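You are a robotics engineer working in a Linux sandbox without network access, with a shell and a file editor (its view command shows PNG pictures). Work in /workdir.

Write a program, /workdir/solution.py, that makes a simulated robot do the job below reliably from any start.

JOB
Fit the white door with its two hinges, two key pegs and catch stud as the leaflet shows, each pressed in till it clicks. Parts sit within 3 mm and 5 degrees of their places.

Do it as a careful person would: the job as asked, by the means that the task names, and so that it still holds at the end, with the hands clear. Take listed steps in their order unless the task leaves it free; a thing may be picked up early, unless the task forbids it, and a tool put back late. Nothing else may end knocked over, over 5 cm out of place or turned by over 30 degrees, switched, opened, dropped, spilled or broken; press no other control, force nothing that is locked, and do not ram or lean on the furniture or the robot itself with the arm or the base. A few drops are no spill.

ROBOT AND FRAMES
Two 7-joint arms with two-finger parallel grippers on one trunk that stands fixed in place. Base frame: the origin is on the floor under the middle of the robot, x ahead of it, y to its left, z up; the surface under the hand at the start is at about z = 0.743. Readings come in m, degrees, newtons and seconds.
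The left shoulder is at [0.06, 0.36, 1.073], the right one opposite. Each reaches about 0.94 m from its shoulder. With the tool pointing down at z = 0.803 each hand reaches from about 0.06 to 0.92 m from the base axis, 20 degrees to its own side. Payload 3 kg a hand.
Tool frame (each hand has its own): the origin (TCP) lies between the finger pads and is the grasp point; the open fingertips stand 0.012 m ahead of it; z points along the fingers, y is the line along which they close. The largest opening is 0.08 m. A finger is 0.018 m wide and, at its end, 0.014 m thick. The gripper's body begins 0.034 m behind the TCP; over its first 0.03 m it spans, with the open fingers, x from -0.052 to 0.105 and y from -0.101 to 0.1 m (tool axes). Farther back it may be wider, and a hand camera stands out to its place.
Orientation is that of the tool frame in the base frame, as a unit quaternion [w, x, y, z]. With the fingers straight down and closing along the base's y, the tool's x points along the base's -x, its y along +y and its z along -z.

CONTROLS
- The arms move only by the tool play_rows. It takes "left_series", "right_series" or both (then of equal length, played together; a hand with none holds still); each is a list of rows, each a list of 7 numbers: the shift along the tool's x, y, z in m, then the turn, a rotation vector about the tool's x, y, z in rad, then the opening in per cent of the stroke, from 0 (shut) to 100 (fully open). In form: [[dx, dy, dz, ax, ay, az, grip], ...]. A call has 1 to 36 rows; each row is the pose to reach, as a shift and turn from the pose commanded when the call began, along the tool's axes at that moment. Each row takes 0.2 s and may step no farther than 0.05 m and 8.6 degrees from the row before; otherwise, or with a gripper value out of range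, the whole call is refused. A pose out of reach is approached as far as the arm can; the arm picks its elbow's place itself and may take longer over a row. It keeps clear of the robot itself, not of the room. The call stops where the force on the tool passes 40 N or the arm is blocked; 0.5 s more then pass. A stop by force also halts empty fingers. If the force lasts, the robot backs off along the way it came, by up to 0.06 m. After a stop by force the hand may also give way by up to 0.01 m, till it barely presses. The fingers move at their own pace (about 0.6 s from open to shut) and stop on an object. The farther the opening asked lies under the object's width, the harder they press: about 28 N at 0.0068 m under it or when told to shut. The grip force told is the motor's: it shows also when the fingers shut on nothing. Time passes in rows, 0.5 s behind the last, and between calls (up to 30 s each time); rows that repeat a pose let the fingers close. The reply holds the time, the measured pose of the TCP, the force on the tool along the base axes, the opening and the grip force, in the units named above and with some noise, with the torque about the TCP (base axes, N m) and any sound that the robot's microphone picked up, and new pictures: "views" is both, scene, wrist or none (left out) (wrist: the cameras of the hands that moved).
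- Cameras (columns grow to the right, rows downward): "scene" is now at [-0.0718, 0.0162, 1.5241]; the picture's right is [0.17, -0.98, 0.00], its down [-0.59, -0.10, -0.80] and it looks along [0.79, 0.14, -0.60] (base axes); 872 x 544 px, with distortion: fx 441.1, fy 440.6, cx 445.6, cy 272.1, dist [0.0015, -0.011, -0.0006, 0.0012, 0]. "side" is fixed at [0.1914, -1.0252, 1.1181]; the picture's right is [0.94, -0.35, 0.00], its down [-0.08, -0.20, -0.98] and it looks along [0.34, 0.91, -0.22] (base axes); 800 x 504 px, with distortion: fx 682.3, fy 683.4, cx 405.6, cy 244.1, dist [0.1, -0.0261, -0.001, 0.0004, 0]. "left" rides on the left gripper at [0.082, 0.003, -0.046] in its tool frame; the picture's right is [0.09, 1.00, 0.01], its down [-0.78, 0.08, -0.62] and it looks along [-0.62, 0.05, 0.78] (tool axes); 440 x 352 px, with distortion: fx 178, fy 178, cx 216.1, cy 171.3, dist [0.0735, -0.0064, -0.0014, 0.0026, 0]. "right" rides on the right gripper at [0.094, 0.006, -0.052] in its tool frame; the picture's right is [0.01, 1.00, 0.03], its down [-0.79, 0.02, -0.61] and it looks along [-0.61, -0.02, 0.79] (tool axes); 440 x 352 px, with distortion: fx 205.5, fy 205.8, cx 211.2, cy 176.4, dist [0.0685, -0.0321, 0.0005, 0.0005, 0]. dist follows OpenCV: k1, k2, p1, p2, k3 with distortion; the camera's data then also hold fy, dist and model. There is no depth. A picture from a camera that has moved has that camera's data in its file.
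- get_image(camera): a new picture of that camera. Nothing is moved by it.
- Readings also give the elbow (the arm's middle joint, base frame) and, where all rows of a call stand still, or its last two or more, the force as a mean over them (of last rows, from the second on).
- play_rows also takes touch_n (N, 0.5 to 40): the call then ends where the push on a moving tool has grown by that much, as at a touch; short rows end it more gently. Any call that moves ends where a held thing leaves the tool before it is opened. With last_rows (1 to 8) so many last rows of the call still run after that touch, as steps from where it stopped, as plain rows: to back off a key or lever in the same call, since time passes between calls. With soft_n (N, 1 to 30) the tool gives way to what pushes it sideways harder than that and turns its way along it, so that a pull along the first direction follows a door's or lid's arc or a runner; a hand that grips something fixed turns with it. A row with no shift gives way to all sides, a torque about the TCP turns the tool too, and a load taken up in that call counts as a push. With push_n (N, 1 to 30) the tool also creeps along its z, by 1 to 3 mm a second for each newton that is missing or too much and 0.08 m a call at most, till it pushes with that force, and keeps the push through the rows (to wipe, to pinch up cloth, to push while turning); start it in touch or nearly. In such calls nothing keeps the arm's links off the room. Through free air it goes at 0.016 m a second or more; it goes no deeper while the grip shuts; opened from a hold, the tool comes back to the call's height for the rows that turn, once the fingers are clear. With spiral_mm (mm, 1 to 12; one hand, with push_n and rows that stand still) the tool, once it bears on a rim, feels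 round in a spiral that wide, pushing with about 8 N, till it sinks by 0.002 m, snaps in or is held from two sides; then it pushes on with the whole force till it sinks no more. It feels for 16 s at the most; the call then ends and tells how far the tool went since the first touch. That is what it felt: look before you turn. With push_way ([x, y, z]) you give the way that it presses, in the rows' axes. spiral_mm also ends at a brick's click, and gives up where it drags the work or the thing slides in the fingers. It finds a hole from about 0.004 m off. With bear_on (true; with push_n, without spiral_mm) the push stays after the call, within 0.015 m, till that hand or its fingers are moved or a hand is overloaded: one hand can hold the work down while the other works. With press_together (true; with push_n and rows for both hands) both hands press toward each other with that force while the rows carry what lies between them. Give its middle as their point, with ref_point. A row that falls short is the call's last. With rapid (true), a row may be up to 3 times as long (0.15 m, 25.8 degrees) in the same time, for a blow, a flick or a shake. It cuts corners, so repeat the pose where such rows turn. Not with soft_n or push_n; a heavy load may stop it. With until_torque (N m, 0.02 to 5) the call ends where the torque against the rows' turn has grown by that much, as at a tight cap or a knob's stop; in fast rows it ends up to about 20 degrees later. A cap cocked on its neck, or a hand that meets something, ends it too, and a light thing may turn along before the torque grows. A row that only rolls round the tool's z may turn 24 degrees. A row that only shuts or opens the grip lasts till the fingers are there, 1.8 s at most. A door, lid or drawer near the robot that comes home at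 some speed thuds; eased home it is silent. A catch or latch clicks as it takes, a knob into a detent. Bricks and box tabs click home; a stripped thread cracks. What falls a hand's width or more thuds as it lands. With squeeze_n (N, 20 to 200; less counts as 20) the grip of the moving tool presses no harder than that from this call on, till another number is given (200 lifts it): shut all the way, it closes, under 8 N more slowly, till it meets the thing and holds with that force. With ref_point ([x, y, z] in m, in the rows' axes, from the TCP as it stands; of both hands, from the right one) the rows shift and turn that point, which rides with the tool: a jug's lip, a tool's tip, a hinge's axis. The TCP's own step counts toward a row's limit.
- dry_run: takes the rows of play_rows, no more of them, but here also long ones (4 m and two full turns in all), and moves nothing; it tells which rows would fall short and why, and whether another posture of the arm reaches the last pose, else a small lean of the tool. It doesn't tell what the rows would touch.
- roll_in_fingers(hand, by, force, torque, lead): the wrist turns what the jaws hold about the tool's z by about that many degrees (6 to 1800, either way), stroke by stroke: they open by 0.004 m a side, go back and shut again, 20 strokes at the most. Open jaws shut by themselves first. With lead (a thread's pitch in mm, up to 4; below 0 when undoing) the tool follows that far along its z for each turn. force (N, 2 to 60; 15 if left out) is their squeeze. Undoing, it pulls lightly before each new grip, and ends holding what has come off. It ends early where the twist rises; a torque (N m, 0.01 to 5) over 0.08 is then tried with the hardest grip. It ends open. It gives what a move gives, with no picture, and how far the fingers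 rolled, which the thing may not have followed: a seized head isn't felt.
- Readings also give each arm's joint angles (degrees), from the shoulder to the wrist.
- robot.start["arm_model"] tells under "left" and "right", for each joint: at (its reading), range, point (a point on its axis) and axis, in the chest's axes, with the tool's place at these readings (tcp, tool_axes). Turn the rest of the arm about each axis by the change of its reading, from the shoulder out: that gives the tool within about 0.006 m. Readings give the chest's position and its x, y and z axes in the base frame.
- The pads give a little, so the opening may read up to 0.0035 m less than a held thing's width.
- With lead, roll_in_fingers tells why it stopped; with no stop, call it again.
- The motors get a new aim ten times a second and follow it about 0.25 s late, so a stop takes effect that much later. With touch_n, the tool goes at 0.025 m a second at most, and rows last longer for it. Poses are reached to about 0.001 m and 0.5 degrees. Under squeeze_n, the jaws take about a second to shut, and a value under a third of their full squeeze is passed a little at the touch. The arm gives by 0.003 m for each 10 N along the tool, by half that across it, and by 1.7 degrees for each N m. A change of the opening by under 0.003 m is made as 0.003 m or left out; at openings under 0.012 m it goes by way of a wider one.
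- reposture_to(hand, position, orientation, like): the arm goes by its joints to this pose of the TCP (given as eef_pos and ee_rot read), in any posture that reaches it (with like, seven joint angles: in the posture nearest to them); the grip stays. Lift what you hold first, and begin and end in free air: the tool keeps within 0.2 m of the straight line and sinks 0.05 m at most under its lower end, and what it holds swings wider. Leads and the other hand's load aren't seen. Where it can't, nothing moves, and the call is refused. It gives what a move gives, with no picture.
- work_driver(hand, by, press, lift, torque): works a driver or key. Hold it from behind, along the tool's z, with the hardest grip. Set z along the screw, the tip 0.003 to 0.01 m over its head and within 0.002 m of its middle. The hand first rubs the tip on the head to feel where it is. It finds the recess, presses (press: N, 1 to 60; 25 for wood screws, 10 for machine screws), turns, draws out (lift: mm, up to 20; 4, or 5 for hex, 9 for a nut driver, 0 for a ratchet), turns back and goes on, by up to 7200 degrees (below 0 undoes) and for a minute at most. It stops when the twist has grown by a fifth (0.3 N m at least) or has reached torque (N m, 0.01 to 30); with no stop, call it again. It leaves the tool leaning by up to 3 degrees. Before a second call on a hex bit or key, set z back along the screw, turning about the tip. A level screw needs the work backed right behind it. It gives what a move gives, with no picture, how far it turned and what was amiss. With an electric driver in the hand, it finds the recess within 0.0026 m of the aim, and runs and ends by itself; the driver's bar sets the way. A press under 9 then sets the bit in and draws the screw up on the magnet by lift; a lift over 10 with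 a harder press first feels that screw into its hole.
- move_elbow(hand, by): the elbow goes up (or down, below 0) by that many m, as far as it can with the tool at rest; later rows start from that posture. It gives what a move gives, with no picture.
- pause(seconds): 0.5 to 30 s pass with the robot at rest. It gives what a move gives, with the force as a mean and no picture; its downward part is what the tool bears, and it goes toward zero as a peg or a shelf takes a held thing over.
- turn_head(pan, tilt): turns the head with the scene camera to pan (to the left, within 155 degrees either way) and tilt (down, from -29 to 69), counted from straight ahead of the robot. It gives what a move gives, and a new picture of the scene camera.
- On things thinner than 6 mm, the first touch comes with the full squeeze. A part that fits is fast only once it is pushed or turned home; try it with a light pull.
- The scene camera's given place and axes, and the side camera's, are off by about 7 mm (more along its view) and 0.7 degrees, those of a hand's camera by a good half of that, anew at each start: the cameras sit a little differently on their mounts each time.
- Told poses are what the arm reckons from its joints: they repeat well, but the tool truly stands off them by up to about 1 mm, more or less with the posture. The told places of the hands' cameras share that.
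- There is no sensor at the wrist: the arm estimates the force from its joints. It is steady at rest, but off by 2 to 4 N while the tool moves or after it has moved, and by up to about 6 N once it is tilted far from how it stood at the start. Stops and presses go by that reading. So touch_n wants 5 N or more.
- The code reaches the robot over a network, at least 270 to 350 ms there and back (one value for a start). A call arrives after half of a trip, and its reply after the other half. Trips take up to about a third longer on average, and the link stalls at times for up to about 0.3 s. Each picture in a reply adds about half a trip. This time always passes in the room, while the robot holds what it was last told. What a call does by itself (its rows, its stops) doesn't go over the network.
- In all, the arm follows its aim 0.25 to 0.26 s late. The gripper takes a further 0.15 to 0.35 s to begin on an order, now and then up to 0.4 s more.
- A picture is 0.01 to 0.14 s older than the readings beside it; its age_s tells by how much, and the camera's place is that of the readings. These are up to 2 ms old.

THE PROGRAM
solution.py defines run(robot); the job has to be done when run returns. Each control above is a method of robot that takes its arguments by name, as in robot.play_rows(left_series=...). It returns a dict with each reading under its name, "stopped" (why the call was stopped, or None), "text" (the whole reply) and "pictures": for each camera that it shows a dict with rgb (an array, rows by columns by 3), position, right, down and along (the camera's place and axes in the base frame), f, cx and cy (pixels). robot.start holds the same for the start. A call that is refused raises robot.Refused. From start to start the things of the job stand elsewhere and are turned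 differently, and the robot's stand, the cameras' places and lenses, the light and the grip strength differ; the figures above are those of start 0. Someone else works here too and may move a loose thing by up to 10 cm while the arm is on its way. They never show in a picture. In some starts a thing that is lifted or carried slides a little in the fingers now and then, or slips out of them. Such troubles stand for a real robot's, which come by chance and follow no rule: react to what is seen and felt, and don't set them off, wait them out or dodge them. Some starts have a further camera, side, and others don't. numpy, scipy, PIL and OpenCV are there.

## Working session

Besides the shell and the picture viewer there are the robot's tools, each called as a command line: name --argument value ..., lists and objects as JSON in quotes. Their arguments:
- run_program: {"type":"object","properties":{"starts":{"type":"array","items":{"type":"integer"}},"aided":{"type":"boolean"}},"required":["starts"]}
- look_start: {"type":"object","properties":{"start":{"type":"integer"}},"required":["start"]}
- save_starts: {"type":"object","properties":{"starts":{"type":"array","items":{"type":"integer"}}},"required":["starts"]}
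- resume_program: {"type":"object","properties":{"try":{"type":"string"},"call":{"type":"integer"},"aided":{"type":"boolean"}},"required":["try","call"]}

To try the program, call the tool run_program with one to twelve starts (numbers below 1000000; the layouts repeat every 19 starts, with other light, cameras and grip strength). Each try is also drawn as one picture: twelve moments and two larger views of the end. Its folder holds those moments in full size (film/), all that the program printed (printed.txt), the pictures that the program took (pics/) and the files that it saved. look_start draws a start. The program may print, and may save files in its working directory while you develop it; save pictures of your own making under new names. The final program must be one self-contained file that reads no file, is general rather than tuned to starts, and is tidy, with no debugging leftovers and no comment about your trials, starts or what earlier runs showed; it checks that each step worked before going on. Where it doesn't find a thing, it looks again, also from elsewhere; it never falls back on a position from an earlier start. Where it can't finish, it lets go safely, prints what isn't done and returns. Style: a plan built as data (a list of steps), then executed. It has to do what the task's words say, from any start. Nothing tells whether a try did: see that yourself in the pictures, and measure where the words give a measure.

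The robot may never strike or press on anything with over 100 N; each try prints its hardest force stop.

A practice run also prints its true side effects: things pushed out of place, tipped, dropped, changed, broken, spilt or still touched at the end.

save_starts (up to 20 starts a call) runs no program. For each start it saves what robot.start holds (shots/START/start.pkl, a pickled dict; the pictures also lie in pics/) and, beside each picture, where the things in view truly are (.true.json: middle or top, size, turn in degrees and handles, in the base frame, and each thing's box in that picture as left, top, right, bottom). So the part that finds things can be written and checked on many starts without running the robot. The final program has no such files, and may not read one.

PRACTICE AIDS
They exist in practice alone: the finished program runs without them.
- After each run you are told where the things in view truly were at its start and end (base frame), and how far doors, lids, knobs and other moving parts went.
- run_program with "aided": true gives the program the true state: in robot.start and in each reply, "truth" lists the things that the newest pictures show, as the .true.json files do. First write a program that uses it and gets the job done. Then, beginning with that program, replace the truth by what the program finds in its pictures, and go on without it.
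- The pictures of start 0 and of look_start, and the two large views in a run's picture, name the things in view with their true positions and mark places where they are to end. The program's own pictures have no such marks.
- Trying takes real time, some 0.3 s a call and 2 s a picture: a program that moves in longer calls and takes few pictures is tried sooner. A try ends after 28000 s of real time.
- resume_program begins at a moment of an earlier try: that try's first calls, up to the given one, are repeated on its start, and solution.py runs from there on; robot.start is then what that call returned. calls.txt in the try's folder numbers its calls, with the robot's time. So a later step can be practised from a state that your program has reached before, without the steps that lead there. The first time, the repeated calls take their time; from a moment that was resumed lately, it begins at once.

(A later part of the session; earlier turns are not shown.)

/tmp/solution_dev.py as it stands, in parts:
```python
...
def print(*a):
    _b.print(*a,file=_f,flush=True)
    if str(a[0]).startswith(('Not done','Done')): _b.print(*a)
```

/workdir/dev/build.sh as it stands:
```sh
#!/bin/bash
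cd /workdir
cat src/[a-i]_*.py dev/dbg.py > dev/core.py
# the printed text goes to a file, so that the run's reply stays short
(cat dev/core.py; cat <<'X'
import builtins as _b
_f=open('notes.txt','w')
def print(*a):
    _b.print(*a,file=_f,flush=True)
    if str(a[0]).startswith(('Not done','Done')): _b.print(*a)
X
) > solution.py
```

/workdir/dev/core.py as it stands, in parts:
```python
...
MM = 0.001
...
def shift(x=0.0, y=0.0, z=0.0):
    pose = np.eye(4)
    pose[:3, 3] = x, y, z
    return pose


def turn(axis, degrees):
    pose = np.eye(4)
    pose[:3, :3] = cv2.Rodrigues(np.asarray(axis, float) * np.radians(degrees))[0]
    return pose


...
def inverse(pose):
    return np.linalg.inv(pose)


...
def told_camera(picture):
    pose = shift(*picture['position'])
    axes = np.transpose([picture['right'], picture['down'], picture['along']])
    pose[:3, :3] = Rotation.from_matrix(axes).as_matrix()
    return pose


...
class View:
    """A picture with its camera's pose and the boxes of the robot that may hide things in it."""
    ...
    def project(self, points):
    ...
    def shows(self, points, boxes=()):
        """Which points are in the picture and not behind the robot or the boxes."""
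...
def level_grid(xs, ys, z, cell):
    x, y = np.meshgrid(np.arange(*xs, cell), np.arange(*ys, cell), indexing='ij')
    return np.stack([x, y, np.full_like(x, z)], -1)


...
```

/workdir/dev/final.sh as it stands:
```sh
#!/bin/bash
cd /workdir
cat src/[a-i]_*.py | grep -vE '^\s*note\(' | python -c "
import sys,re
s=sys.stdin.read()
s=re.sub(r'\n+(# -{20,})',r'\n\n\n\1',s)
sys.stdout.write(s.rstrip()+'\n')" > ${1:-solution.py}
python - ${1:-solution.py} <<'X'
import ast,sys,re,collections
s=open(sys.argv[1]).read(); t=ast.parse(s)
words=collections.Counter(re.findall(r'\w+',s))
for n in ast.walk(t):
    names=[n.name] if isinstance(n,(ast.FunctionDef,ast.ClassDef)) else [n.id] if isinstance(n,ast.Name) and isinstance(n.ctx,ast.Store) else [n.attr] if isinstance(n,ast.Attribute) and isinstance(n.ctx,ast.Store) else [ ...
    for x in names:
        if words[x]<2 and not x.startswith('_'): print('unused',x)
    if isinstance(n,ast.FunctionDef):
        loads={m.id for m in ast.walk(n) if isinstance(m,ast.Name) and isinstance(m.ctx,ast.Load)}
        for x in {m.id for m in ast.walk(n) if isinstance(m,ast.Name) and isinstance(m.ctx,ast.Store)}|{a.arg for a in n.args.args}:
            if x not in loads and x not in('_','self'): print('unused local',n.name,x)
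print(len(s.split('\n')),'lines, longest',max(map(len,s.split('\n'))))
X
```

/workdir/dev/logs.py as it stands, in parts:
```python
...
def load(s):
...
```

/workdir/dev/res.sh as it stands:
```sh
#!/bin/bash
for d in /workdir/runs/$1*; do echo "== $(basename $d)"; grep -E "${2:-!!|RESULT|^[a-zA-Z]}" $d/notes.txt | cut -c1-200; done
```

run_program --starts '[2000,2001,2002,2003,2004,2005,2006,2007,2008,2009,2010,2011]'

```text
start 2000: the program ran to its end; ended at 753 s after 307 calls; force stops 0; side effects: none; picture: runs/025_start2000/film.png
truly, at the start (base frame, m): catch stud middle [0.56, -0.204, 0.757], turned -112.0 degrees; key peg middle [0.785, -0.149, 0.758], turned -75.0 degrees; key peg middle [0.76, -0.278, 0.758], turned -21.0 degrees; cup hinge middle [0.718, 0.368, 0.758], turned 155.0 degrees; cup hinge middle [0.928, 0.353, 0.758], turned 50.0 degrees; key cupboard door middle [0.732, 0.078, 0.758], turned -91.0 degrees
truly, at the end (base frame, m): catch stud middle [0.629, 0.08, 0.774], turned -80.0 degrees; key peg middle [0.696, 0.079, 0.781], turned -180.0 degrees; key peg middle [0.766, 0.078, 0.781], turned -150.0 degrees; cup hinge middle [0.831, -0.053, 0.799], turned -91.0 degrees; cup hinge middle [0.836, 0.207, 0.799], turned -91.0 degrees
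Done: all five fittings have clicked home.

start 2001: the program ran to its end; ended at 1000 s after 397 calls; force stops 0; side effects: none; picture: runs/025_start2001/film.png
truly, at the start (base frame, m): catch stud middle [0.669, -0.197, 0.757], turned 70.0 degrees; key peg middle [0.806, -0.252, 0.759], turned 11.0 degrees; key peg middle [0.651, -0.311, 0.759], turned -55.0 degrees; cup hinge middle [0.692, 0.303, 0.759], turned -100.0 degrees; cup hinge middle [0.921, 0.334, 0.759], turned -54.0 degrees; key cupboard door middle [0.747, 0.038, 0.758], turned -100.0 degrees; clogged element middle [0.609, -0.706, 0.828], turned -100.0 degrees
truly, at the end (base frame, m): catch stud middle [0.646, 0.056, 0.775], turned 155.0 degrees; key peg middle [0.781, 0.032, 0.782], turned -160.0 degrees; key peg middle [0.712, 0.045, 0.782], turned -160.0 degrees; cup hinge middle [0.87, 0.149, 0.8], turned -100.0 degrees; cup hinge middle [0.825, -0.107, 0.8], turned -100.0 degrees
fit the right hinge: the cup hinge has slipped out of the fingers
fit the left hinge: the cup hinge does not go into its hole
Done: all five fittings have clicked home.

start 2002: the program ran to its end; ended at 722 s after 300 calls; force stops 0; side effects: none; picture: runs/025_start2002/film.png
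truly, at the start (base frame, m): catch stud middle [0.6, -0.287, 0.743], turned -13.0 degrees; key peg middle [0.893, -0.251, 0.745], turned -78.0 degrees; key peg middle [0.684, -0.238, 0.745], turned 176.0 degrees; cup hinge middle [0.68, 0.358, 0.745], turned 150.0 degrees; cup hinge middle [0.809, 0.291, 0.745], turned -54.0 degrees; key cupboard door middle [0.757, -0.005, 0.744], turned -93.0 degrees
truly, at the end (base frame, m): catch stud middle [0.654, 0.0, 0.761], turned 130.0 degrees; key peg middle [0.721, -0.004, 0.768], turned -180.0 degrees; key peg middle [0.791, -0.007, 0.768], turned 86.0 degrees; cup hinge middle [0.865, 0.119, 0.786], turned -93.0 degrees; cup hinge middle [0.851, -0.141, 0.786], turned -94.0 degrees
Done: all five fittings have clicked home.

start 2003: the program ran to its end; ended at 735 s after 304 calls; force stops 0; side effects: none; picture: runs/025_start2003/film.png
truly, at the start (base frame, m): catch stud middle [0.608, -0.313, 0.755], turned 137.0 degrees; key peg middle [0.753, -0.251, 0.756], turned -126.0 degrees; key peg middle [0.699, -0.344, 0.756], turned -9.0 degrees; cup hinge middle [0.69, 0.32, 0.756], turned -54.0 degrees; cup hinge middle [0.821, 0.291, 0.756], turned 123.0 degrees; key cupboard door middle [0.753, 0.0, 0.756], turned -96.0 degrees
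truly, at the end (base frame, m): catch stud middle [0.651, 0.011, 0.772], turned 179.0 degrees; key peg middle [0.717, 0.004, 0.78], turned 176.0 degrees; key peg middle [0.787, -0.004, 0.78], turned 113.0 degrees; cup hinge middle [0.84, -0.141, 0.797], turned -96.0 degrees; cup hinge middle [0.868, 0.118, 0.797], turned -96.0 degrees
Done: all five fittings have clicked home.

start 2004: the program ran to its end; ended at 808 s after 342 calls; force stops 0; side effects: none; picture: runs/025_start2004/film.png
truly, at the start (base frame, m): catch stud middle [0.684, -0.385, 0.753], turned -103.0 degrees; key peg middle [0.753, -0.486, 0.754], turned -126.0 degrees; key peg middle [0.755, -0.442, 0.754], turned -16.0 degrees; cup hinge middle [0.895, 0.087, 0.754], turned -16.0 degrees; cup hinge middle [0.779, 0.127, 0.754], turned 43.0 degrees; key cupboard door middle [0.728, -0.14, 0.754], turned -105.0 degrees
truly, at the end (base frame, m): catch stud middle [0.629, -0.114, 0.77], turned -135.0 degrees; key peg middle [0.761, -0.15, 0.777], turned -60.0 degrees; key peg middle [0.693, -0.132, 0.777], turned 167.0 degrees; cup hinge middle [0.86, -0.042, 0.795], turned -105.0 degrees; cup hinge middle [0.793, -0.293, 0.795], turned -105.0 degrees
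Done: all five fittings have clicked home.

start 2005: the program ran to its end; ended at 743 s after 314 calls; force stops 0; side effects: none; picture: runs/025_start2005/film.png
truly, at the start (base frame, m): catch stud middle [0.608, -0.098, 0.75], turned 149.0 degrees; key peg middle [0.661, -0.146, 0.751], turned -169.0 degrees; key peg middle [0.897, -0.057, 0.751], turned -111.0 degrees; cup hinge middle [0.836, 0.476, 0.752], turned 176.0 degrees; cup hinge middle [0.615, 0.495, 0.752], turned -51.0 degrees; key cupboard door middle [0.723, 0.172, 0.751], turned -84.0 degrees
truly, at the end (base frame, m): catch stud middle [0.621, 0.163, 0.768], turned 51.0 degrees; key peg middle [0.757, 0.176, 0.775], turned 156.0 degrees; key peg middle [0.687, 0.17, 0.775], turned 156.0 degrees; cup hinge middle [0.812, 0.312, 0.793], turned -84.0 degrees; cup hinge middle [0.837, 0.053, 0.793], turned -84.0 degrees
Done: all five fittings have clicked home.

start 2006: the program ran to its end; ended at 728 s after 293 calls; force stops 0; side effects: none; picture: runs/025_start2006/film.png
truly, at the start (base frame, m): catch stud middle [0.677, -0.32, 0.745], turned -85.0 degrees; key peg middle [0.743, -0.311, 0.747], turned -116.0 degrees; key peg middle [0.616, -0.287, 0.747], turned -170.0 degrees; cup hinge middle [0.695, 0.351, 0.747], turned -22.0 degrees; cup hinge middle [0.926, 0.359, 0.747], turned 151.0 degrees; key cupboard door middle [0.741, 0.024, 0.746], turned -97.0 degrees
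truly, at the end (base frame, m): catch stud middle [0.639, 0.036, 0.763], turned 126.0 degrees; key peg middle [0.705, 0.028, 0.77], turned 169.0 degrees; key peg middle [0.774, 0.019, 0.77], turned 144.0 degrees; cup hinge middle [0.826, -0.118, 0.788], turned -97.0 degrees; cup hinge middle [0.858, 0.14, 0.788], turned -97.0 degrees
Done: all five fittings have clicked home.

start 2007: the program ran to its end; ended at 688 s after 260 calls; force stops 0; side effects: kd stud on the floor; picture: runs/025_start2007/film.png
truly, at the start (base frame, m): catch stud middle [0.644, -0.175, 0.757], turned 109.0 degrees; key peg middle [0.69, -0.197, 0.759], turned -125.0 degrees; key peg middle [0.806, -0.071, 0.759], turned -148.0 degrees; cup hinge middle [0.543, 0.41, 0.759], turned 142.0 degrees; cup hinge middle [0.649, 0.531, 0.759], turned 23.0 degrees; key cupboard door middle [0.699, 0.148, 0.758], turned -83.0 degrees
truly, at the end (base frame, m): catch stud middle [1.095, 0.012, 0.018], turned -67.0 degrees; key peg middle [0.69, -0.197, 0.759], turned -125.0 degrees; key peg middle [0.806, -0.071, 0.759], turned -148.0 degrees; cup hinge middle [0.543, 0.41, 0.759], turned 142.0 degrees; cup hinge middle [0.649, 0.531, 0.759], turned 23.0 degrees
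fit the catch stud: the catch stud has slipped out of the fingers
fit the catch stud: no loose catch stud is to be seen
fit the catch stud: no loose catch stud is to be seen
fit the catch stud: no loose catch stud is to be seen
fit the catch stud: no loose catch stud is to be seen
fit the catch stud: no loose catch stud is to be seen
fit the catch stud: no loose catch stud is to be seen
fit the catch stud: no loose catch stud is to be seen
Not done: fit the catch stud, fit the far key peg, fit the near key peg, fit the right hinge, fit the left hinge, make sure that all is home

start 2008: the program ran to its end; ended at 730 s after 305 calls; force stops 0; side effects: none; picture: runs/025_start2008/film.png
truly, at the start (base frame, m): catch stud middle [0.799, -0.273, 0.75], turned 120.0 degrees; key peg middle [0.851, -0.304, 0.751], turned -33.0 degrees; key peg middle [0.755, -0.356, 0.751], turned 155.0 degrees; cup hinge middle [0.692, 0.289, 0.752], turned -43.0 degrees; cup hinge middle [0.824, 0.363, 0.752], turned -152.0 degrees; clogged element middle [0.653, -0.748, 0.821], turned -96.0 degrees; key cupboard door middle [0.74, 0.003, 0.751], turned -96.0 degrees
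truly, at the end (base frame, m): catch stud middle [0.637, 0.013, 0.768], turned -126.0 degrees; key peg middle [0.773, -0.001, 0.776], turned 83.0 degrees; key peg middle [0.704, 0.006, 0.775], turned -171.0 degrees; cup hinge middle [0.827, -0.138, 0.793], turned -96.0 degrees; cup hinge middle [0.855, 0.121, 0.793], turned -96.0 degrees
Done: all five fittings have clicked home.

start 2009: the program ran to its end; ended at 905 s after 371 calls; force stops 0; side effects: none; picture: runs/025_start2009/film.png
truly, at the start (base frame, m): catch stud middle [0.856, -0.348, 0.742], turned -160.0 degrees; key peg middle [0.836, -0.188, 0.743], turned -125.0 degrees; key peg middle [0.912, -0.189, 0.743], turned -65.0 degrees; cup hinge middle [0.735, 0.403, 0.743], turned -89.0 degrees; cup hinge middle [0.804, 0.436, 0.743], turned -153.0 degrees; key cupboard door middle [0.787, 0.057, 0.743], turned -88.0 degrees
truly, at the end (base frame, m): catch stud middle [0.684, 0.054, 0.759], turned -178.0 degrees; key peg middle [0.751, 0.056, 0.766], turned 152.0 degrees; key peg middle [0.821, 0.058, 0.766], turned 91.0 degrees; cup hinge middle [0.892, -0.07, 0.784], turned -88.0 degrees; cup hinge middle [0.885, 0.189, 0.784], turned -88.0 degrees
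fit the right hinge: the cup hinge does not go into its hole
Done: all five fittings have clicked home.

start 2010: the program ran to its end; ended at 757 s after 313 calls; force stops 0; side effects: none; picture: runs/025_start2010/film.png
truly, at the start (base frame, m): catch stud middle [0.785, -0.449, 0.749], turned 30.0 degrees; key peg middle [0.62, -0.322, 0.751], turned -88.0 degrees; key peg middle [0.841, -0.249, 0.751], turned -105.0 degrees; cup hinge middle [0.699, 0.21, 0.751], turned 152.0 degrees; cup hinge middle [0.877, 0.252, 0.751], turned 159.0 degrees; key cupboard door middle [0.715, -0.085, 0.75], turned -104.0 degrees
truly, at the end (base frame, m): catch stud middle [0.615, -0.061, 0.767], turned 174.0 degrees; key peg middle [0.68, -0.077, 0.774], turned -164.0 degrees; key peg middle [0.748, -0.093, 0.774], turned 77.0 degrees; cup hinge middle [0.783, -0.235, 0.792], turned -103.0 degrees; cup hinge middle [0.844, 0.017, 0.792], turned -104.0 degrees
Done: all five fittings have clicked home.

start 2011: the program ran to its end; ended at 1038 s after 420 calls; force stops 1, the hardest at 40 N; side effects: none; picture: runs/025_start2011/film.png
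truly, at the start (base frame, m): catch stud middle [0.901, -0.141, 0.745], turned -16.0 degrees; key peg middle [0.622, -0.083, 0.746], turned -152.0 degrees; key peg middle [0.729, -0.05, 0.746], turned -120.0 degrees; cup hinge middle [0.82, 0.539, 0.746], turned 159.0 degrees; cup hinge middle [0.669, 0.484, 0.746], turned 34.0 degrees; key cupboard door middle [0.741, 0.192, 0.746], turned -83.0 degrees
truly, at the end (base frame, m): catch stud middle [0.639, 0.18, 0.762], turned -5.0 degrees; key peg middle [0.774, 0.197, 0.769], turned 157.0 degrees; key peg middle [0.705, 0.188, 0.769], turned -172.0 degrees; cup hinge middle [0.825, 0.335, 0.787], turned -83.0 degrees; cup hinge middle [0.858, 0.077, 0.787], turned -83.0 degrees
fit the right hinge: the cup hinge has slipped out of the fingers
fit the left hinge: the cup hinge has slipped out of the fingers
Done: all five fittings have clicked home.
```

View /workdir/runs/025_start2007/film.png

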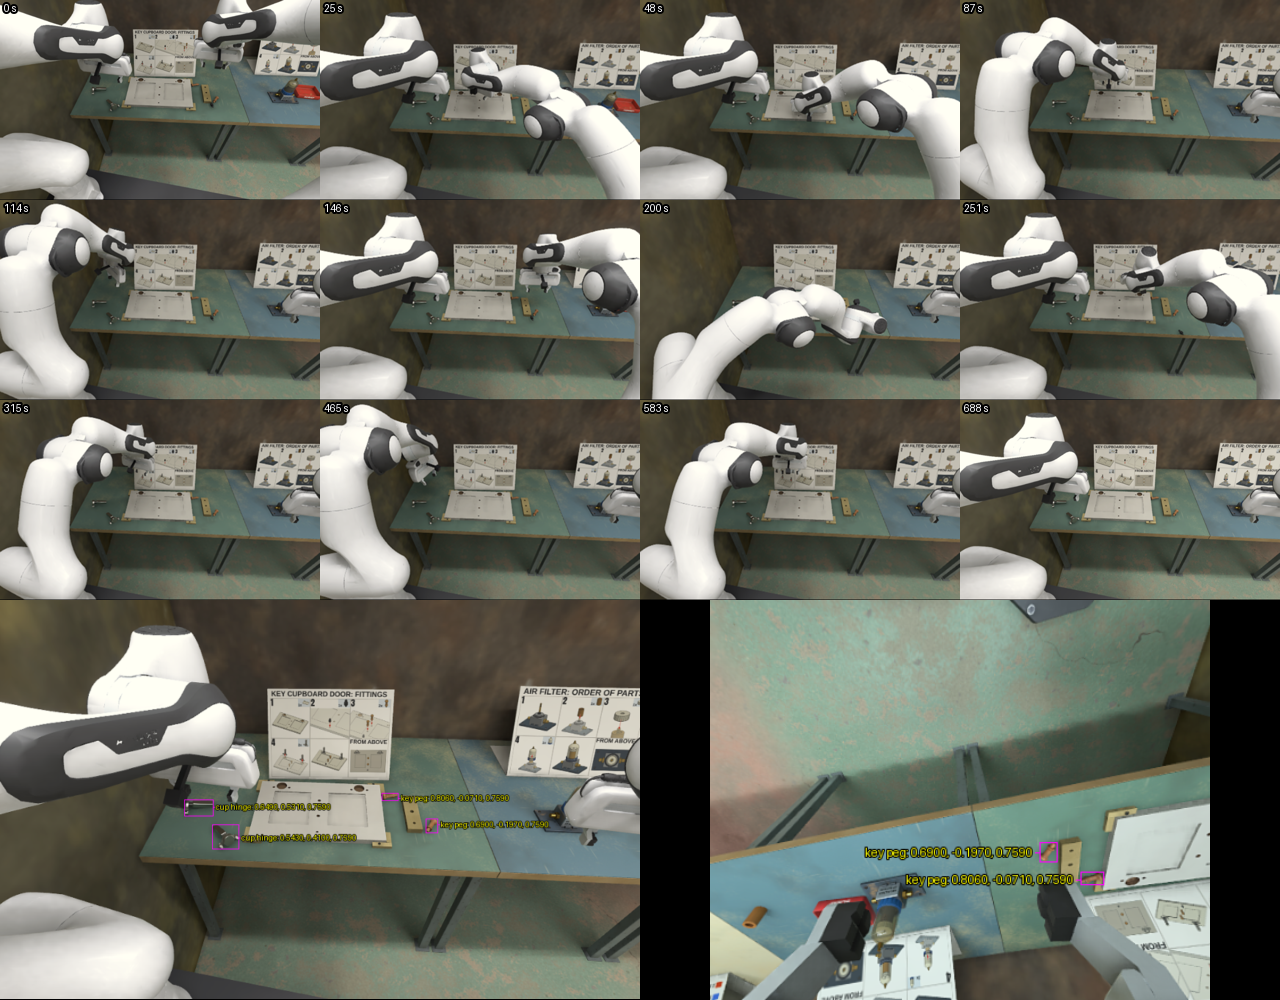

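```bash
cd /workdir && sed -n 62,100p runs/025_start2007/calls.txt | tr '\n' ';'; ls runs/025_start2007/pics | grep png | tr '\n' ' ' | cut -c1-1200; sed -n '1,/RESULT/p' runs/020_start107/notes.txt | cut -c1-190
```

```text
62 146.1 s reposture_to;63 147.4 s play_rows;64 150.1 s reposture_to;65 151.4 s play_rows;66 153.8 s reposture_to;67 155.1 s play_rows;68 178.4 s reposture_to;69 181.7 s reposture_to;70 183.0 s play_rows;71 188.0 s reposture_to;72 189.2 s play_rows;73 191.2 s play_rows;74 193.8 s reposture_to;75 195.1 s play_rows;76 197.2 s play_rows;77 200.2 s play_rows;78 202.1 s play_rows;79 204.5 s play_rows;80 206.6 s play_rows;81 208.2 s reposture_to;82 209.7 s reposture_to;83 211.8 s play_rows;84 213.7 s play_rows;85 216.9 s reposture_to;86 218.2 s play_rows;87 220.4 s reposture_to;88 221.7 s play_rows;89 224.6 s reposture_to;90 225.8 s play_rows;91 228.2 s reposture_to;92 229.5 s play_rows;93 232.8 s reposture_to;94 234.1 s play_rows;95 237.2 s reposture_to;96 238.4 s play_rows;97 242.0 s reposture_to;98 245.7 s reposture_to;99 247.0 s play_rows;100 249.3 s reposture_to;000_left.png 000_right.png 000_scene.png 000_side.png 003_scene.png 006_right.png 008_right.png 011_right.png 013_right.png 017_right.png 019_right.png 034_left.png 036_left.png 039_left.png 041_left.png 045_left.png 047_left.png 060_left.png 062_left.png 065_left.png 067_left.png 070_left.png 072_left.png 076_right.png 079_right.png 081_right.png 084_right.png 086_right.png 089_right.png 093_left.png 096_left.png 099_left.png 112_left.png 114_left.png 117_left.png 119_left.png 121_left.png 124_left.png 127_right.png 129_right.png 132_right.png 134_right.png 136_right.png 139_right.png 142_right.png 144_right.png 146_right.png 148_right.png 151_right.png 153_right.png 156_left.png 158_left.png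 161_left.png 163_left.png 165_left.png 167_left.png 170_left.png 172_left.png 174_left.png 176_left.png 178_left.png 181_left.png 184_right.png 186_right.png 188_right.png 191_right.png 193_right.png 195_right.png 198_right.png 200_right.png 202_right.png 204_right.png 206_right.png 208_right.png 212_left.png 214_left.png 216_left.png 218_left.png 220_left.png 223_left.png 225_left.png 227_left.png 230_left.png 232_left.png 234_left.png 236_left.png 239_right.png 242_right.png 244_right.png 2
  22 measured right 41 0.1477 0.0003441 [0.6988 0.148  0.7499]
  42 measured left 40 0.1304 0.0007646 [0.6979 0.1475 0.7493]
  67 survey stud0(-95,-313,12)0.75 inge0(-2,386,105)0.74 inge0(-122,278,-135)0.72 peg0(-52,-341,147)0.71 peg0(79,-231,-74)0.60 inge0(-58,-366,-1)0.21
  67 plan l:w16z20a40/0->stud0(-102,0,0)
  70 hole left [-0.   0.4]
  72 look l stud0(-95,-313,12)0.65 d[ 0.   0.2 -0. ] r[0.3 0.  0. ] true[-0.3 -0.1 -0.8] dtilt 0 w 0.0792
  75 hover l stud0(-95,-313,12)0.61 d[ 0.  -0.2  0. ] r[-0.2  0.  -0. ] true[-0.3 -0.3 -0.7] dtilt 0 w 0.0444
  79 shut l 0.016 F [ 0. -1.  1.] w 0.0144 
  85 held l stud0(-100,1,-165)0.32 d[-1.6 -0.2  1.3] r[0. 0. 0.] true[-1.2  0.6  1.1] dtilt 1 w 0.0144
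  88 entered l [-0.6 -0.5 -0.8] 0.006841 F [-1. -1.  1.] w 0.0144 
  88 inserted l [-0.6 -0.5 -0.8] 0.006841 F [-1. -1.  1.] w 0.0144 
  97 top l [ 0.7 -0.4  1.3] F [ 1. -0.  2.] w 0.0 stopped in row 16 (left hand): touch
  98 push l 12 F [ 1. -1. 13.] w 0.0 
  99 push l 18 F [ 1. -1. 18.] w 0.0 
 100 push l 24 F [-1.  1. 27.] w 0.0 heard: snap
 100 top l [ 0.6 -0.5 -0.2] F [-1.  1. 27.] w 0.0 heard: snap
 101 RESULT catch stud True true[ 1.4 -0.3  0.2] dtilt 0
```

```bash
cd /workdir/dev && cat ../runs/025_start2007/pics/112_left.json | head -c 600; cat > track.py <<'E'
"""python track.py rundir x y z yaw  first last  x0 x1 y0 y1 (mm) : wrist pictures seen from above in the bench frame"""
from core import *
import json,glob,sys,os
run=sys.argv[1]; x,y,z,yaw,first,last,x0,x1,y0,y1=map(float,sys.argv[2:12]); cell=float(sys.argv[12])*MM if len(sys.argv)>12 else MM
bench=shift(x,y,z-0.009)@turn(Z,yaw+90)
ims=[]
for f in sorted(glob.glob(f'/workdir/runs/{run}/pics/*.json')):
    n=os.path.basename(f)[:-5]
    if not first<=int(n.split('_')[0])<=last: continue
    p=json.load(open(f)); p['rgb']=cv2.imread(f[:-5]+'.png'); v=View(p,inverse(bench)@told_camera(p))
    g=level_grid((x0*MM,x1*MM),(y0*MM,y1*MM),0.008,cell)[::-1,::-1]
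    if v.shows(g).mean()<0.3: continue
    im=cv2.remap(p['rgb'],v.project(g).astype(np.float32),None,cv2.INTER_CUBIC)
    cv2.putText(im,n,(3,14),0,0.5,(0,255,255)); ims.append(im)
cols=max(1,1600//ims[0].shape[1])
while len(ims)%cols: ims.append(ims[0]*0)
cv2.imwrite('/tmp/a.png',np.vstack([np.hstack(ims[i:i+cols]) for i in range(0,len(ims),cols)]))
E
python track.py 025_start2007 0.699 0.148 0.758 -83 96 168 -240 0 -450 -50
```

```text
{"position": [0.6094, 0.137, 1.0052], "right": [-0.4142, 0.9066, 0.0817], "down": [0.8745, 0.3714, 0.3121], "along": [0.2526, 0.2008, -0.9465], "f": 204.9, "cx": 225.1, "cy": 186.6, "fy": 205.2, "dist": [0.0377, -0.0107, 0.0006, -0.0017, 0], "model": "radial", "age_s": 0.043}
```

View /tmp/a.png

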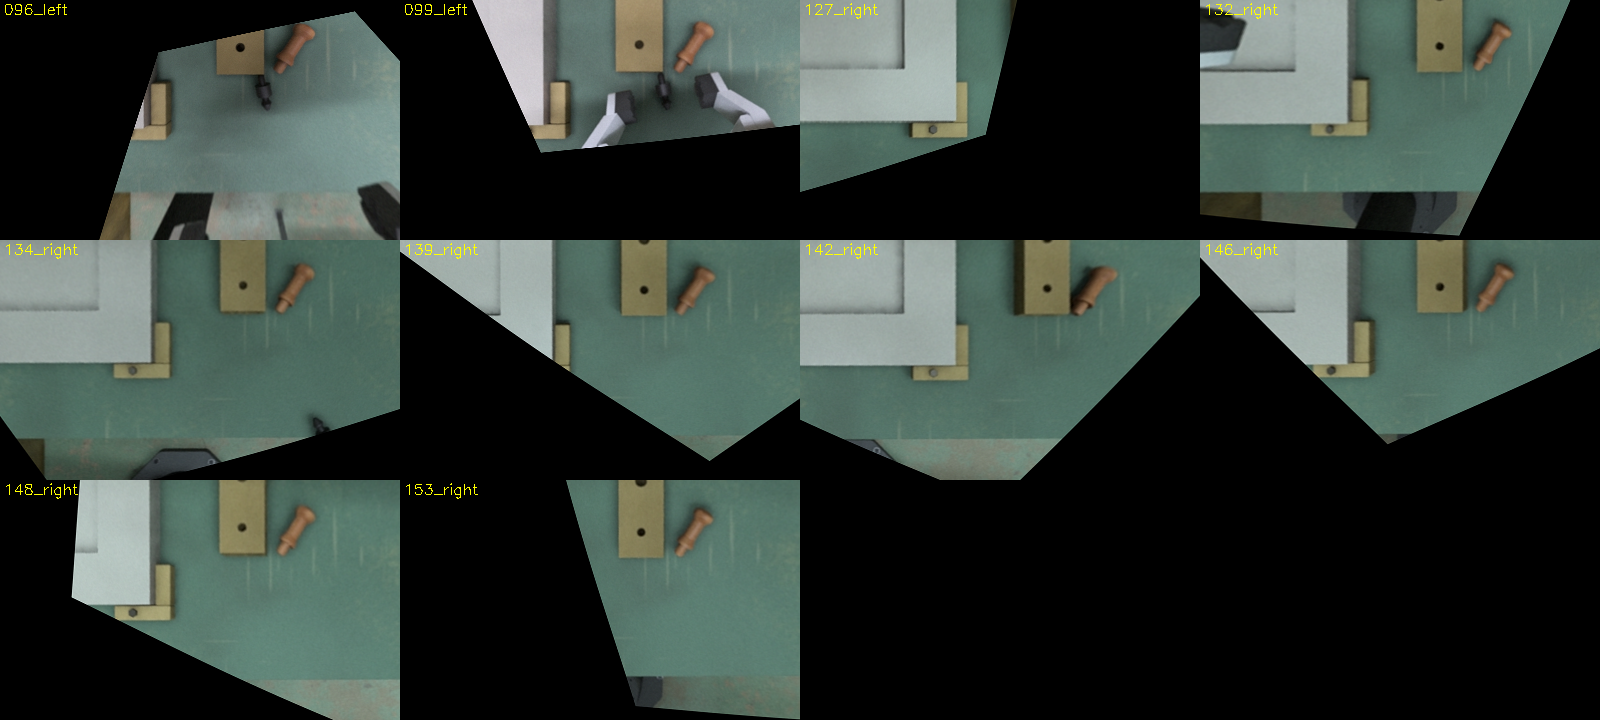

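```bash
cd /workdir && cat > solution.py <<'E'
import numpy as np
from scipy.spatial.transform import Rotation
R=Rotation.from_euler('z',7,degrees=True).as_matrix(); O=np.array([0.699,0.148,0.749])
def b(p): return ((np.array(p)-O)@R*1000).round()
def run(robot):
    r=robot.start
    print(r['clock'],b(r['left_eef_pos']),r['left_ee_rot'],r['left_width'],r['stopped'],[l for l in r['text'].split('\n') if 'heard' in l])
    for k in range(16):
        r=robot.get_image(camera='side' if k%2 else 'right')
        print(r.get('clock'),[(b(t['centre']),t['yaw'],t['tilt']) for t in r['truth'] if 'stud' in t['name']])
        if k>3: robot.pause(seconds=2.5)
E
```

```text
(no output)
```

resume_program --try "025_start2007" --call 82 --aided true

```text
start 2007: the program ran to its end; ended at 260 s after 28 calls; force stops 0; side effects: none; picture: runs/026_start2007/film.png
truly, at the start (base frame, m): catch stud middle [0.644, -0.175, 0.757], turned 109.0 degrees; key peg middle [0.69, -0.197, 0.759], turned -125.0 degrees; key peg middle [0.806, -0.071, 0.759], turned -148.0 degrees; cup hinge middle [0.543, 0.41, 0.759], turned 142.0 degrees; cup hinge middle [0.649, 0.531, 0.759], turned 23.0 degrees; key cupboard door middle [0.699, 0.148, 0.758], turned -83.0 degrees
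truly, at the end (base frame, m): catch stud middle [0.543, -0.24, 0.757], turned -53.0 degrees; key peg middle [0.69, -0.197, 0.759], turned -125.0 degrees; key peg middle [0.806, -0.071, 0.759], turned -148.0 degrees; cup hinge middle [0.543, 0.41, 0.759], turned 142.0 degrees; cup hinge middle [0.649, 0.531, 0.759], turned 23.0 degrees; key cupboard door middle [0.699, 0.148, 0.758], turned -83.0 degrees; fittings leaflet middle [0.959, 0.156, 0.882], turned -81.0 degrees
209.7 [-105. -240.   89.] [-0.005, 0.849, 0.436, 0.299] 0.0 stopped (left hand): the held thing left the tool; the commanded pose is now the measured one []
None [(array([-140., -287.,    9.]), 129.0, 90)]
None [(array([-141., -288.,    9.]), 129.0, 90)]
None [(array([-142., -289.,    9.]), 129.0, 90)]
None [(array([-142., -290.,    9.]), 129.0, 90)]
None [(array([-143., -290.,    9.]), 129.0, 90)]
None [(array([-150., -294.,    9.]), 129.0, 90)]
None [(array([-157., -298.,    9.]), 129.0, 90)]
None [(array([-163., -302.,    9.]), 129.0, 90)]
None [(array([-170., -306.,    9.]), 129.0, 90)]
None [(array([-176., -310.,    9.]), 129.0, 90)]
None [(array([-183., -314.,    9.]), 129.0, 90)]
None [(array([-188., -317.,    9.]), 129.0, 90)]
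None [(array([-195., -322.,    9.]), 129.0, 90)]
None [(array([-190., -344.,    9.]), 128.0, 90)]
None [(array([-197., -349.,    9.]), 126.0, 90)]
None [(array([-195., -366.,    9.]), -52.0, 90)]
```

```bash
cd /workdir && dev/final.sh; python - <<'E'
for s in (2001,2009,2011):
    L=[l.split() for l in open(f'runs/025_start{s}/calls.txt') if l[0].isdigit()]
    print(s,[(b[0],b[3],round(float(b[1])-float(a[1]))) for a,b in zip(L,L[1:]) if float(b[1])-float(a[1])>7.5 and int(b[0])>170])
E
head -3 runs/025_start2011/calls.txt; grep -v -E "^[0-9]+ [0-9.]+ s [a-z_]+$" runs/025_start2011/calls.txt | head
```

```text
1819 lines, longest 120
2001 [('196', 'reposture_to', 15), ('235', 'reposture_to', 33), ('335', 'play_rows', 17), ('372', 'reposture_to', 24)]
2009 [('191', 'play_rows', 9), ('242', 'play_rows', 17), ('277', 'reposture_to', 27), ('302', 'reposture_to', 8)]
2011 [('204', 'play_rows', 12), ('286', 'reposture_to', 33), ('373', 'reposture_to', 25)]
1 1.7 s play_rows
2 5.5 s play_rows
3 6.9 s turn_head
```

View /workdir/runs/025_start2011/film.png

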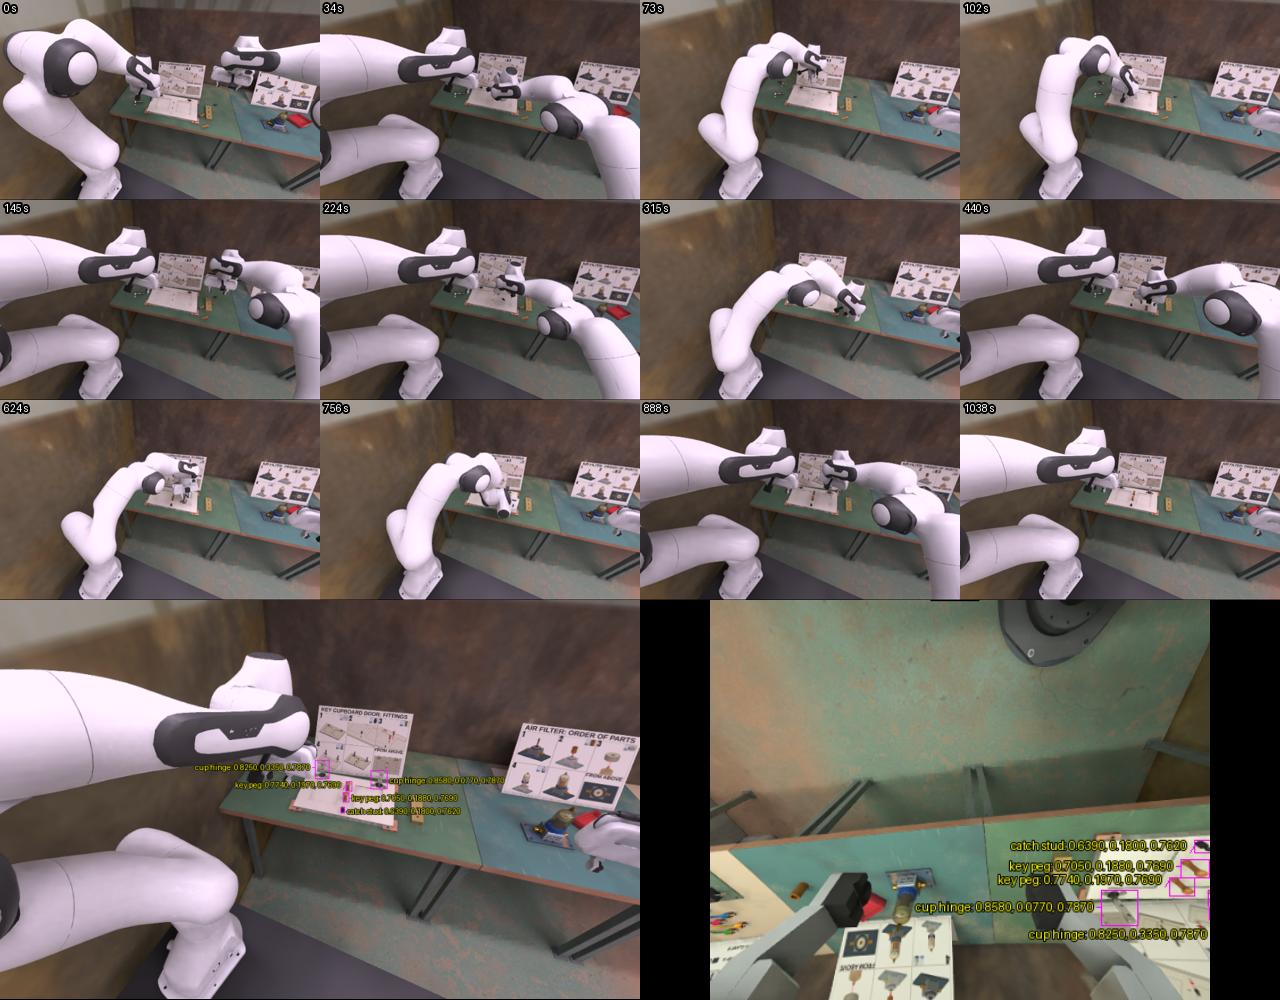

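```bash
cd /workdir && dev/build.sh
```

```text
(no output)
```

run_program --starts '[2001,2009,2011]' --aided true

```text
start 2001: the program ran to its end; ended at 704 s after 290 calls; force stops 0; side effects: none; picture: runs/027_start2001/film.png
truly, at the start (base frame, m): catch stud middle [0.669, -0.197, 0.757], turned 70.0 degrees; key peg middle [0.806, -0.252, 0.759], turned 11.0 degrees; key peg middle [0.651, -0.311, 0.759], turned -55.0 degrees; cup hinge middle [0.692, 0.303, 0.759], turned -100.0 degrees; cup hinge middle [0.921, 0.334, 0.759], turned -54.0 degrees; key cupboard door middle [0.747, 0.038, 0.758], turned -100.0 degrees; clogged element middle [0.609, -0.706, 0.828], turned -100.0 degrees
truly, at the end (base frame, m): catch stud middle [0.646, 0.056, 0.775], turned 95.0 degrees; key peg middle [0.781, 0.032, 0.783], turned -160.0 degrees; key peg middle [0.712, 0.045, 0.782], turned -160.0 degrees; cup hinge middle [0.825, -0.107, 0.8], turned -100.0 degrees; cup hinge middle [0.87, 0.149, 0.8], turned -100.0 degrees
Done: all five fittings have clicked home.

start 2009: the program ran to its end; ended at 729 s after 270 calls; force stops 0; side effects: none; picture: runs/027_start2009/film.png
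truly, at the start (base frame, m): catch stud middle [0.856, -0.348, 0.742], turned -160.0 degrees; key peg middle [0.836, -0.188, 0.743], turned -125.0 degrees; key peg middle [0.912, -0.189, 0.743], turned -65.0 degrees; cup hinge middle [0.735, 0.403, 0.743], turned -89.0 degrees; cup hinge middle [0.804, 0.436, 0.743], turned -153.0 degrees; key cupboard door middle [0.787, 0.057, 0.743], turned -88.0 degrees
truly, at the end (base frame, m): catch stud middle [0.841, -0.265, 0.741], turned 123.0 degrees; key peg middle [0.836, -0.188, 0.743], turned -125.0 degrees; key peg middle [0.912, -0.189, 0.743], turned -65.0 degrees; cup hinge middle [0.735, 0.403, 0.743], turned -89.0 degrees; cup hinge middle [0.804, 0.436, 0.743], turned -153.0 degrees
Not done: fit the catch stud, fit the far key peg, fit the near key peg, fit the right hinge, fit the left hinge, make sure that all is home

start 2011: the program ran to its end; ended at 1104 s after 452 calls; force stops 0; side effects: none; picture: runs/027_start2011/film.png
truly, at the start (base frame, m): catch stud middle [0.901, -0.141, 0.745], turned -16.0 degrees; key peg middle [0.622, -0.083, 0.746], turned -152.0 degrees; key peg middle [0.729, -0.05, 0.746], turned -120.0 degrees; cup hinge middle [0.82, 0.539, 0.746], turned 159.0 degrees; cup hinge middle [0.669, 0.484, 0.746], turned 34.0 degrees; key cupboard door middle [0.741, 0.192, 0.746], turned -83.0 degrees
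truly, at the end (base frame, m): catch stud middle [0.639, 0.179, 0.762], turned -114.0 degrees; key peg middle [0.775, 0.197, 0.769], turned 157.0 degrees; key peg middle [0.705, 0.188, 0.769], turned -172.0 degrees; cup hinge middle [0.825, 0.334, 0.787], turned -83.0 degrees; cup hinge middle [0.858, 0.076, 0.787], turned -83.0 degrees
Done: all five fittings have clicked home.
```

```bash
cd /workdir && dev/res.sh 027 '!!|RESULT|^[a-zA-Z]|spiral|rim'
```

```text
== 027_start2001
 111 RESULT catch stud True true[-0.4 -0.1  0.1] dtilt 0
 149 rim r [-0.8 -0.8  4.5] 0.007475 F [ 1. -1. 10.] w 0.0122 
 155 RESULT key peg True true[-0.  -1.1  1.1] dtilt 4
 198 RESULT key peg True true[0.  0.2 0.1] dtilt 1
 238 rim r [-1.6 -0.6  1.5] 0.009975 F [2. 0. 9.] w 0.0181 
 243 RESULT cup hinge True true[-0.2 -0.7  0.6] dtilt 0
 288 RESULT cup hinge True true[-1.2  0.8  0.3] dtilt 0
Done: all five fittings have clicked home.
cpu 72
== 027_start2009
fit the catch stud: neither hand gets at the catch stud
fit the catch stud: neither hand gets at the catch stud
fit the catch stud: neither hand gets at the catch stud
fit the catch stud: neither hand gets at the catch stud
fit the catch stud: neither hand gets at the catch stud
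fit the catch stud: neither hand gets at the catch stud
fit the catch stud: neither hand gets at the catch stud
fit the catch stud: neither hand gets at the catch stud
Not done: fit the catch stud, fit the far key peg, fit the near key peg, fit the right hinge, fit the left hinge, make sure that all is home
cpu 198
== 027_start2011
fit the catch stud: the catch stud is not squarely between the fingers
 181 RESULT catch stud True true[ 0.4 -0.5 -0.2] dtilt 0
 224 RESULT key peg True true[ 0.3 -1.1 -0.2] dtilt 1
 265 RESULT key peg True true[-0.5 -0.2 -0.8] dtilt 1
 321 !! play_rows stopped in row 6 (left hand): the held thing left the tool
fit the right hinge: the cup hinge has slipped out of the fingers
 366 !! refused reposture_to it found no way there; nothing moved
 377 RESULT cup hinge True true[-1.2 -0.2  0.3] dtilt 0
 450 RESULT cup hinge True true[-0.1 -0.5  0.3] dtilt 0
Done: all five fittings have clicked home.
cpu 132
```

```bash
cd /workdir && head -24 runs/027_start2009/notes.txt | cut -c1-200; echo; sed -n '1,/RESULT/p' runs/027_start2011/notes.txt | cut -c1-200; echo; awk '$1>=140 && $1<=155' runs/027_start2001/notes.txt | cut -c1-200
```

```text
  22 measured right 43 0.1786 8.355e-05 [0.7864 0.0576 0.7339]
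  42 measured left 43 0.135 -0.001626 [0.7869 0.0576 0.7338]
  67 survey inge0(-42,346,-1)0.73 stud0(57,-407,-49)0.70 peg0(118,-250,14)0.63 inge0(27,378,-65)0.56 peg0(42,-247,-46)0.53
  67 plan r:w16z20a40/0->stud0(-102,0,0)
  69 hole right [0.2 0.2]
  71 look r stud0(57,-407,-47)0.49 d[0.  0.5 0. ] r[2.5 0.  0. ] true[ 0.1  0.2 -0.7] dtilt 0 w 0.08
  74 hover r stud0(56,-407,-56)0.06 d[ 0.  -1.4  0.6] r[-9. -0. -0.] true[  0.1 -23.7  84.8] dtilt 0 w 0.044
  77 look r stud0(-8,-355,31)0.65 d[ -0.  -12.4  82.6] r[77.8 -0.   0. ] true[  0.1 -12.4  82. ] dtilt 0 w 0.08
  77 plan r:w16z20a60/0->stud0(-102,0,0)
  79 hole right [-0.1  0.3]
  81 look r stud0(7,-346,31)0.67 d[  0.   -0.3 -18.1] r[ 0.1 -0.   0. ] true[  0.1  -0.2 -18.2] dtilt 0 w 0.08
  84 hover r stud0(17,-340,32)0.62 d[  0.    0.3 -11.1] r[1.3 0.  0. ] true[  0.1  -0.6 -10.4] dtilt 0 w 0.044
  86 hover r stud0(23,-336,32)0.61 d[ 0.  -0.2 -7. ] r[-0.4  0.  -0. ] true[ 0.1 -0.4 -5.6] dtilt 0 w 0.044
  89 look r stud0(31,-332,31)0.65 d[-0.  -0.3  5.9] r[-0.9 -0.  -0. ] true[ 0.1 -0.8  6.1] dtilt 0 w 0.08
  89 plan r:w10z33a90/0->stud0(-35,-89,-0) l:w16z20a60/0->stud0(-102,0,0)
  91 look r stud0(38,-327,32)0.60 d[ 0.   0.5 -9.2] r[0.6 0.  0. ] true[ 0.1 -0.6 -9.3] dtilt 0 w 0.08
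  91 plan 
  93 look r stud0(45,-324,31)0.58 d[ 0.  -0.8 -7.1] r[-0.4  0.  -0. ] true[-0.9 -1.1 -7.2] dtilt 0 w 0.08
  93 plan 
fit the catch stud: neither hand gets at the catch stud
 119 standing stud0(-101,3,-0)0.09
 119 survey inge0(-43,346,-1)0.69 peg0(118,-250,14)0.64 stud0(44,-324,32)0.62 peg0(42,-247,-46)0.57 inge0(27,378,-64)0.55
 119 plan 
fit the catch stud: neither hand gets at the catch stud

  22 measured right 43 0.1454 0.0004233 [0.741  0.1927 0.7373]
  42 measured left 40 0.1232 0.0007019 [0.7409 0.1926 0.7367]
  67 survey peg0(-153,-257,120)0.77 stud0(116,-351,108)0.76 peg0(-43,-240,-46)0.73 inge0(-35,298,117)0.71 inge0(122,334,-118)0.61
  67 plan r:w37z18a90/-30->stud0(-35,-89,45) r:w16z20a60/0->stud0(-102,0,0)
  69 look r stud0(116,-352,108)0.61 d[0.  0.1 0.5] r[ 0.3 -0.   0. ] true[-0.3  0.3  0.1] dtilt 0 w 0.0796
  73 hover r stud0(116,-352,108)0.59 d[ 0. -0. -0.] r[-0.1 -0.  -0. ] true[-0.3  0.2 -0.4] dtilt 0 w 0.0646
  77 shut r 0.037 F [1. 1. 1.] w 0.036 
  82 down r [ 0.1  0.7 -0.1] F [-0.  0.  2.] w 0.036 stopped in row 14 (right hand): touch
  88 hole right [-0.1  0.3]
  90 look r stud0(-37,-49,45)0.59 d[  0.   29.8 -26.9] r[0. 0. 0.] true[ -0.3  30.  -26.3] dtilt 0 w 0.0801
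  93 hover r stud0(-28,-44,44)0.61 d[  0.   -3.2 -10.3] r[-0.8  0.  -0. ] true[ -0.3  -5.5 -10. ] dtilt 0 w 0.0376
  95 hover r stud0(-10,-52,43)0.70 d[  0.  -18.3  -7.2] r[-1. -0. -0.] true[ -0.3 -18.   -5.8] dtilt 0 w 0.0376
  99 shut r 0.016 F [1. 0. 1.] w 0.0 
fit the catch stud: the catch stud is not squarely between the fingers
 127 standing stud0(-100,5,-0)0.10
 127 survey peg0(-153,-258,120)0.82 inge0(-35,298,117)0.80 peg0(-42,-240,-46)0.75 stud0(4,-46,45)0.66 inge0(122,334,-118)0.64
 127 plan r:w16z20a50/0->stud0(-102,0,0)
 130 hole right [0.  0.1]
 132 look r stud0(5,-46,44)0.69 d[ 0.  -0.1 -0.2] r[-1.  0. -0.] true[-1.3 -0.2  0.8] dtilt 0 w 0.0801
 132 plan l:w10z33a90/0->stud0(-35,-89,-0) l:w16z20a60/0->stud0(-102,0,0)
 135 look l stud0(5,-46,45)0.71 d[ 0.   0.1 -0.2] r[ 0.4 -0.   0. ] true[-0.7 -0.3  0.8] dtilt 0 w 0.0801
 138 hover l stud0(4,-46,46)0.70 d[0.  0.1 0.4] r[0.7 0.  0. ] true[-0.7 -0.3  1.1] dtilt 0 w 0.0382
 142 shut l 0.0105 F [0. 0. 0.] w 0.0095 
 146 down l [-0.2 -0.2  0.6] F [-1.  0.  1.] w 0.0095 stopped in row 11 (left hand): touch
 152 hole left [-0.2 -0.1]
 154 look l stud0(-36,-89,-3)0.73 d[ 0.  -0.4  0.7] r[-2.6  0.  -0. ] true[-0.7 -0.8  0.6] dtilt 0 w 0.0796
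 157 hover l stud0(-36,-90,-3)0.60 d[ 0.  -0.4  0.5] r[-0.6  0.  -0. ] true[-0.7 -0.5 -0.1] dtilt 0 w 0.0435
 161 shut l 0.016 F [1. 0. 1.] w 0.0145 
 167 held l stud0(-103,-1,-135)0.62 d[ 0.8 -0.3 -1.6] r[ 0. -0.  0.] true[ 0.3 -0.2  0.5] dtilt -0 w 0.0145
 170 entered l [ 0.5  0.2 -0.2] 0.006649 F [-2.  2.  0.] w 0.0145 
 170 inserted l [ 0.5  0.2 -0.2] 0.006649 F [-2.  2.  0.] w 0.0145 
 177 top l [-0.4 -0.4  1.4] F [1. 0. 2.] w 0.0 stopped in row 16 (left hand): touch
 178 push l 12 F [ 1.  0. 12.] w 0.0 
 179 push l 18 F [ 1.  1. 15.] w 0.0 heard: snap
 180 top l [-0.2 -0.   0.3] F [3. 1. 4.] w 0.0 
 181 RESULT catch stud True true[ 0.4 -0.5 -0.2] dtilt 0

 141 shut r 0.013 F [ 1. -2. -0.] w 0.0122 
 145 held r peg0(36,1,-135)0.33 d[-1.6 -0.2  0.3] r[ 0.  0. -0.] true[-1.   0.5  0.7] dtilt 2 w 0.0122
 148 entered r [-0.4 -0.4 10.7] 0.001275 F [ 0. -2. -2.] w 0.0122 stopped in row 9 (right hand): touch
 149 rim r [-0.8 -0.8  4.5] 0.007475 F [ 1. -1. 10.] w 0.0122 
 150 push r 12 F [ 2. -1. 12.] w 0.0122 
 151 push r 18 F [ 3.  1. 18.] w 0.0122 
 152 push r 24 F [ 3.  0. 25.] w 0.0122 heard: snap
 153 inserted r [-1.5 -1.  -0.3] 0.01228 F [4. 1. 4.] w 0.0122 
 155 RESULT key peg True true[-0.  -1.1  1.1] dtilt 4
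```

```bash
cd /workdir/dev && python track.py 027_start2009 0.787 0.057 0.743 -88 74 135 -40 140 -450 -240 0.7
```

```text
(no output)
```

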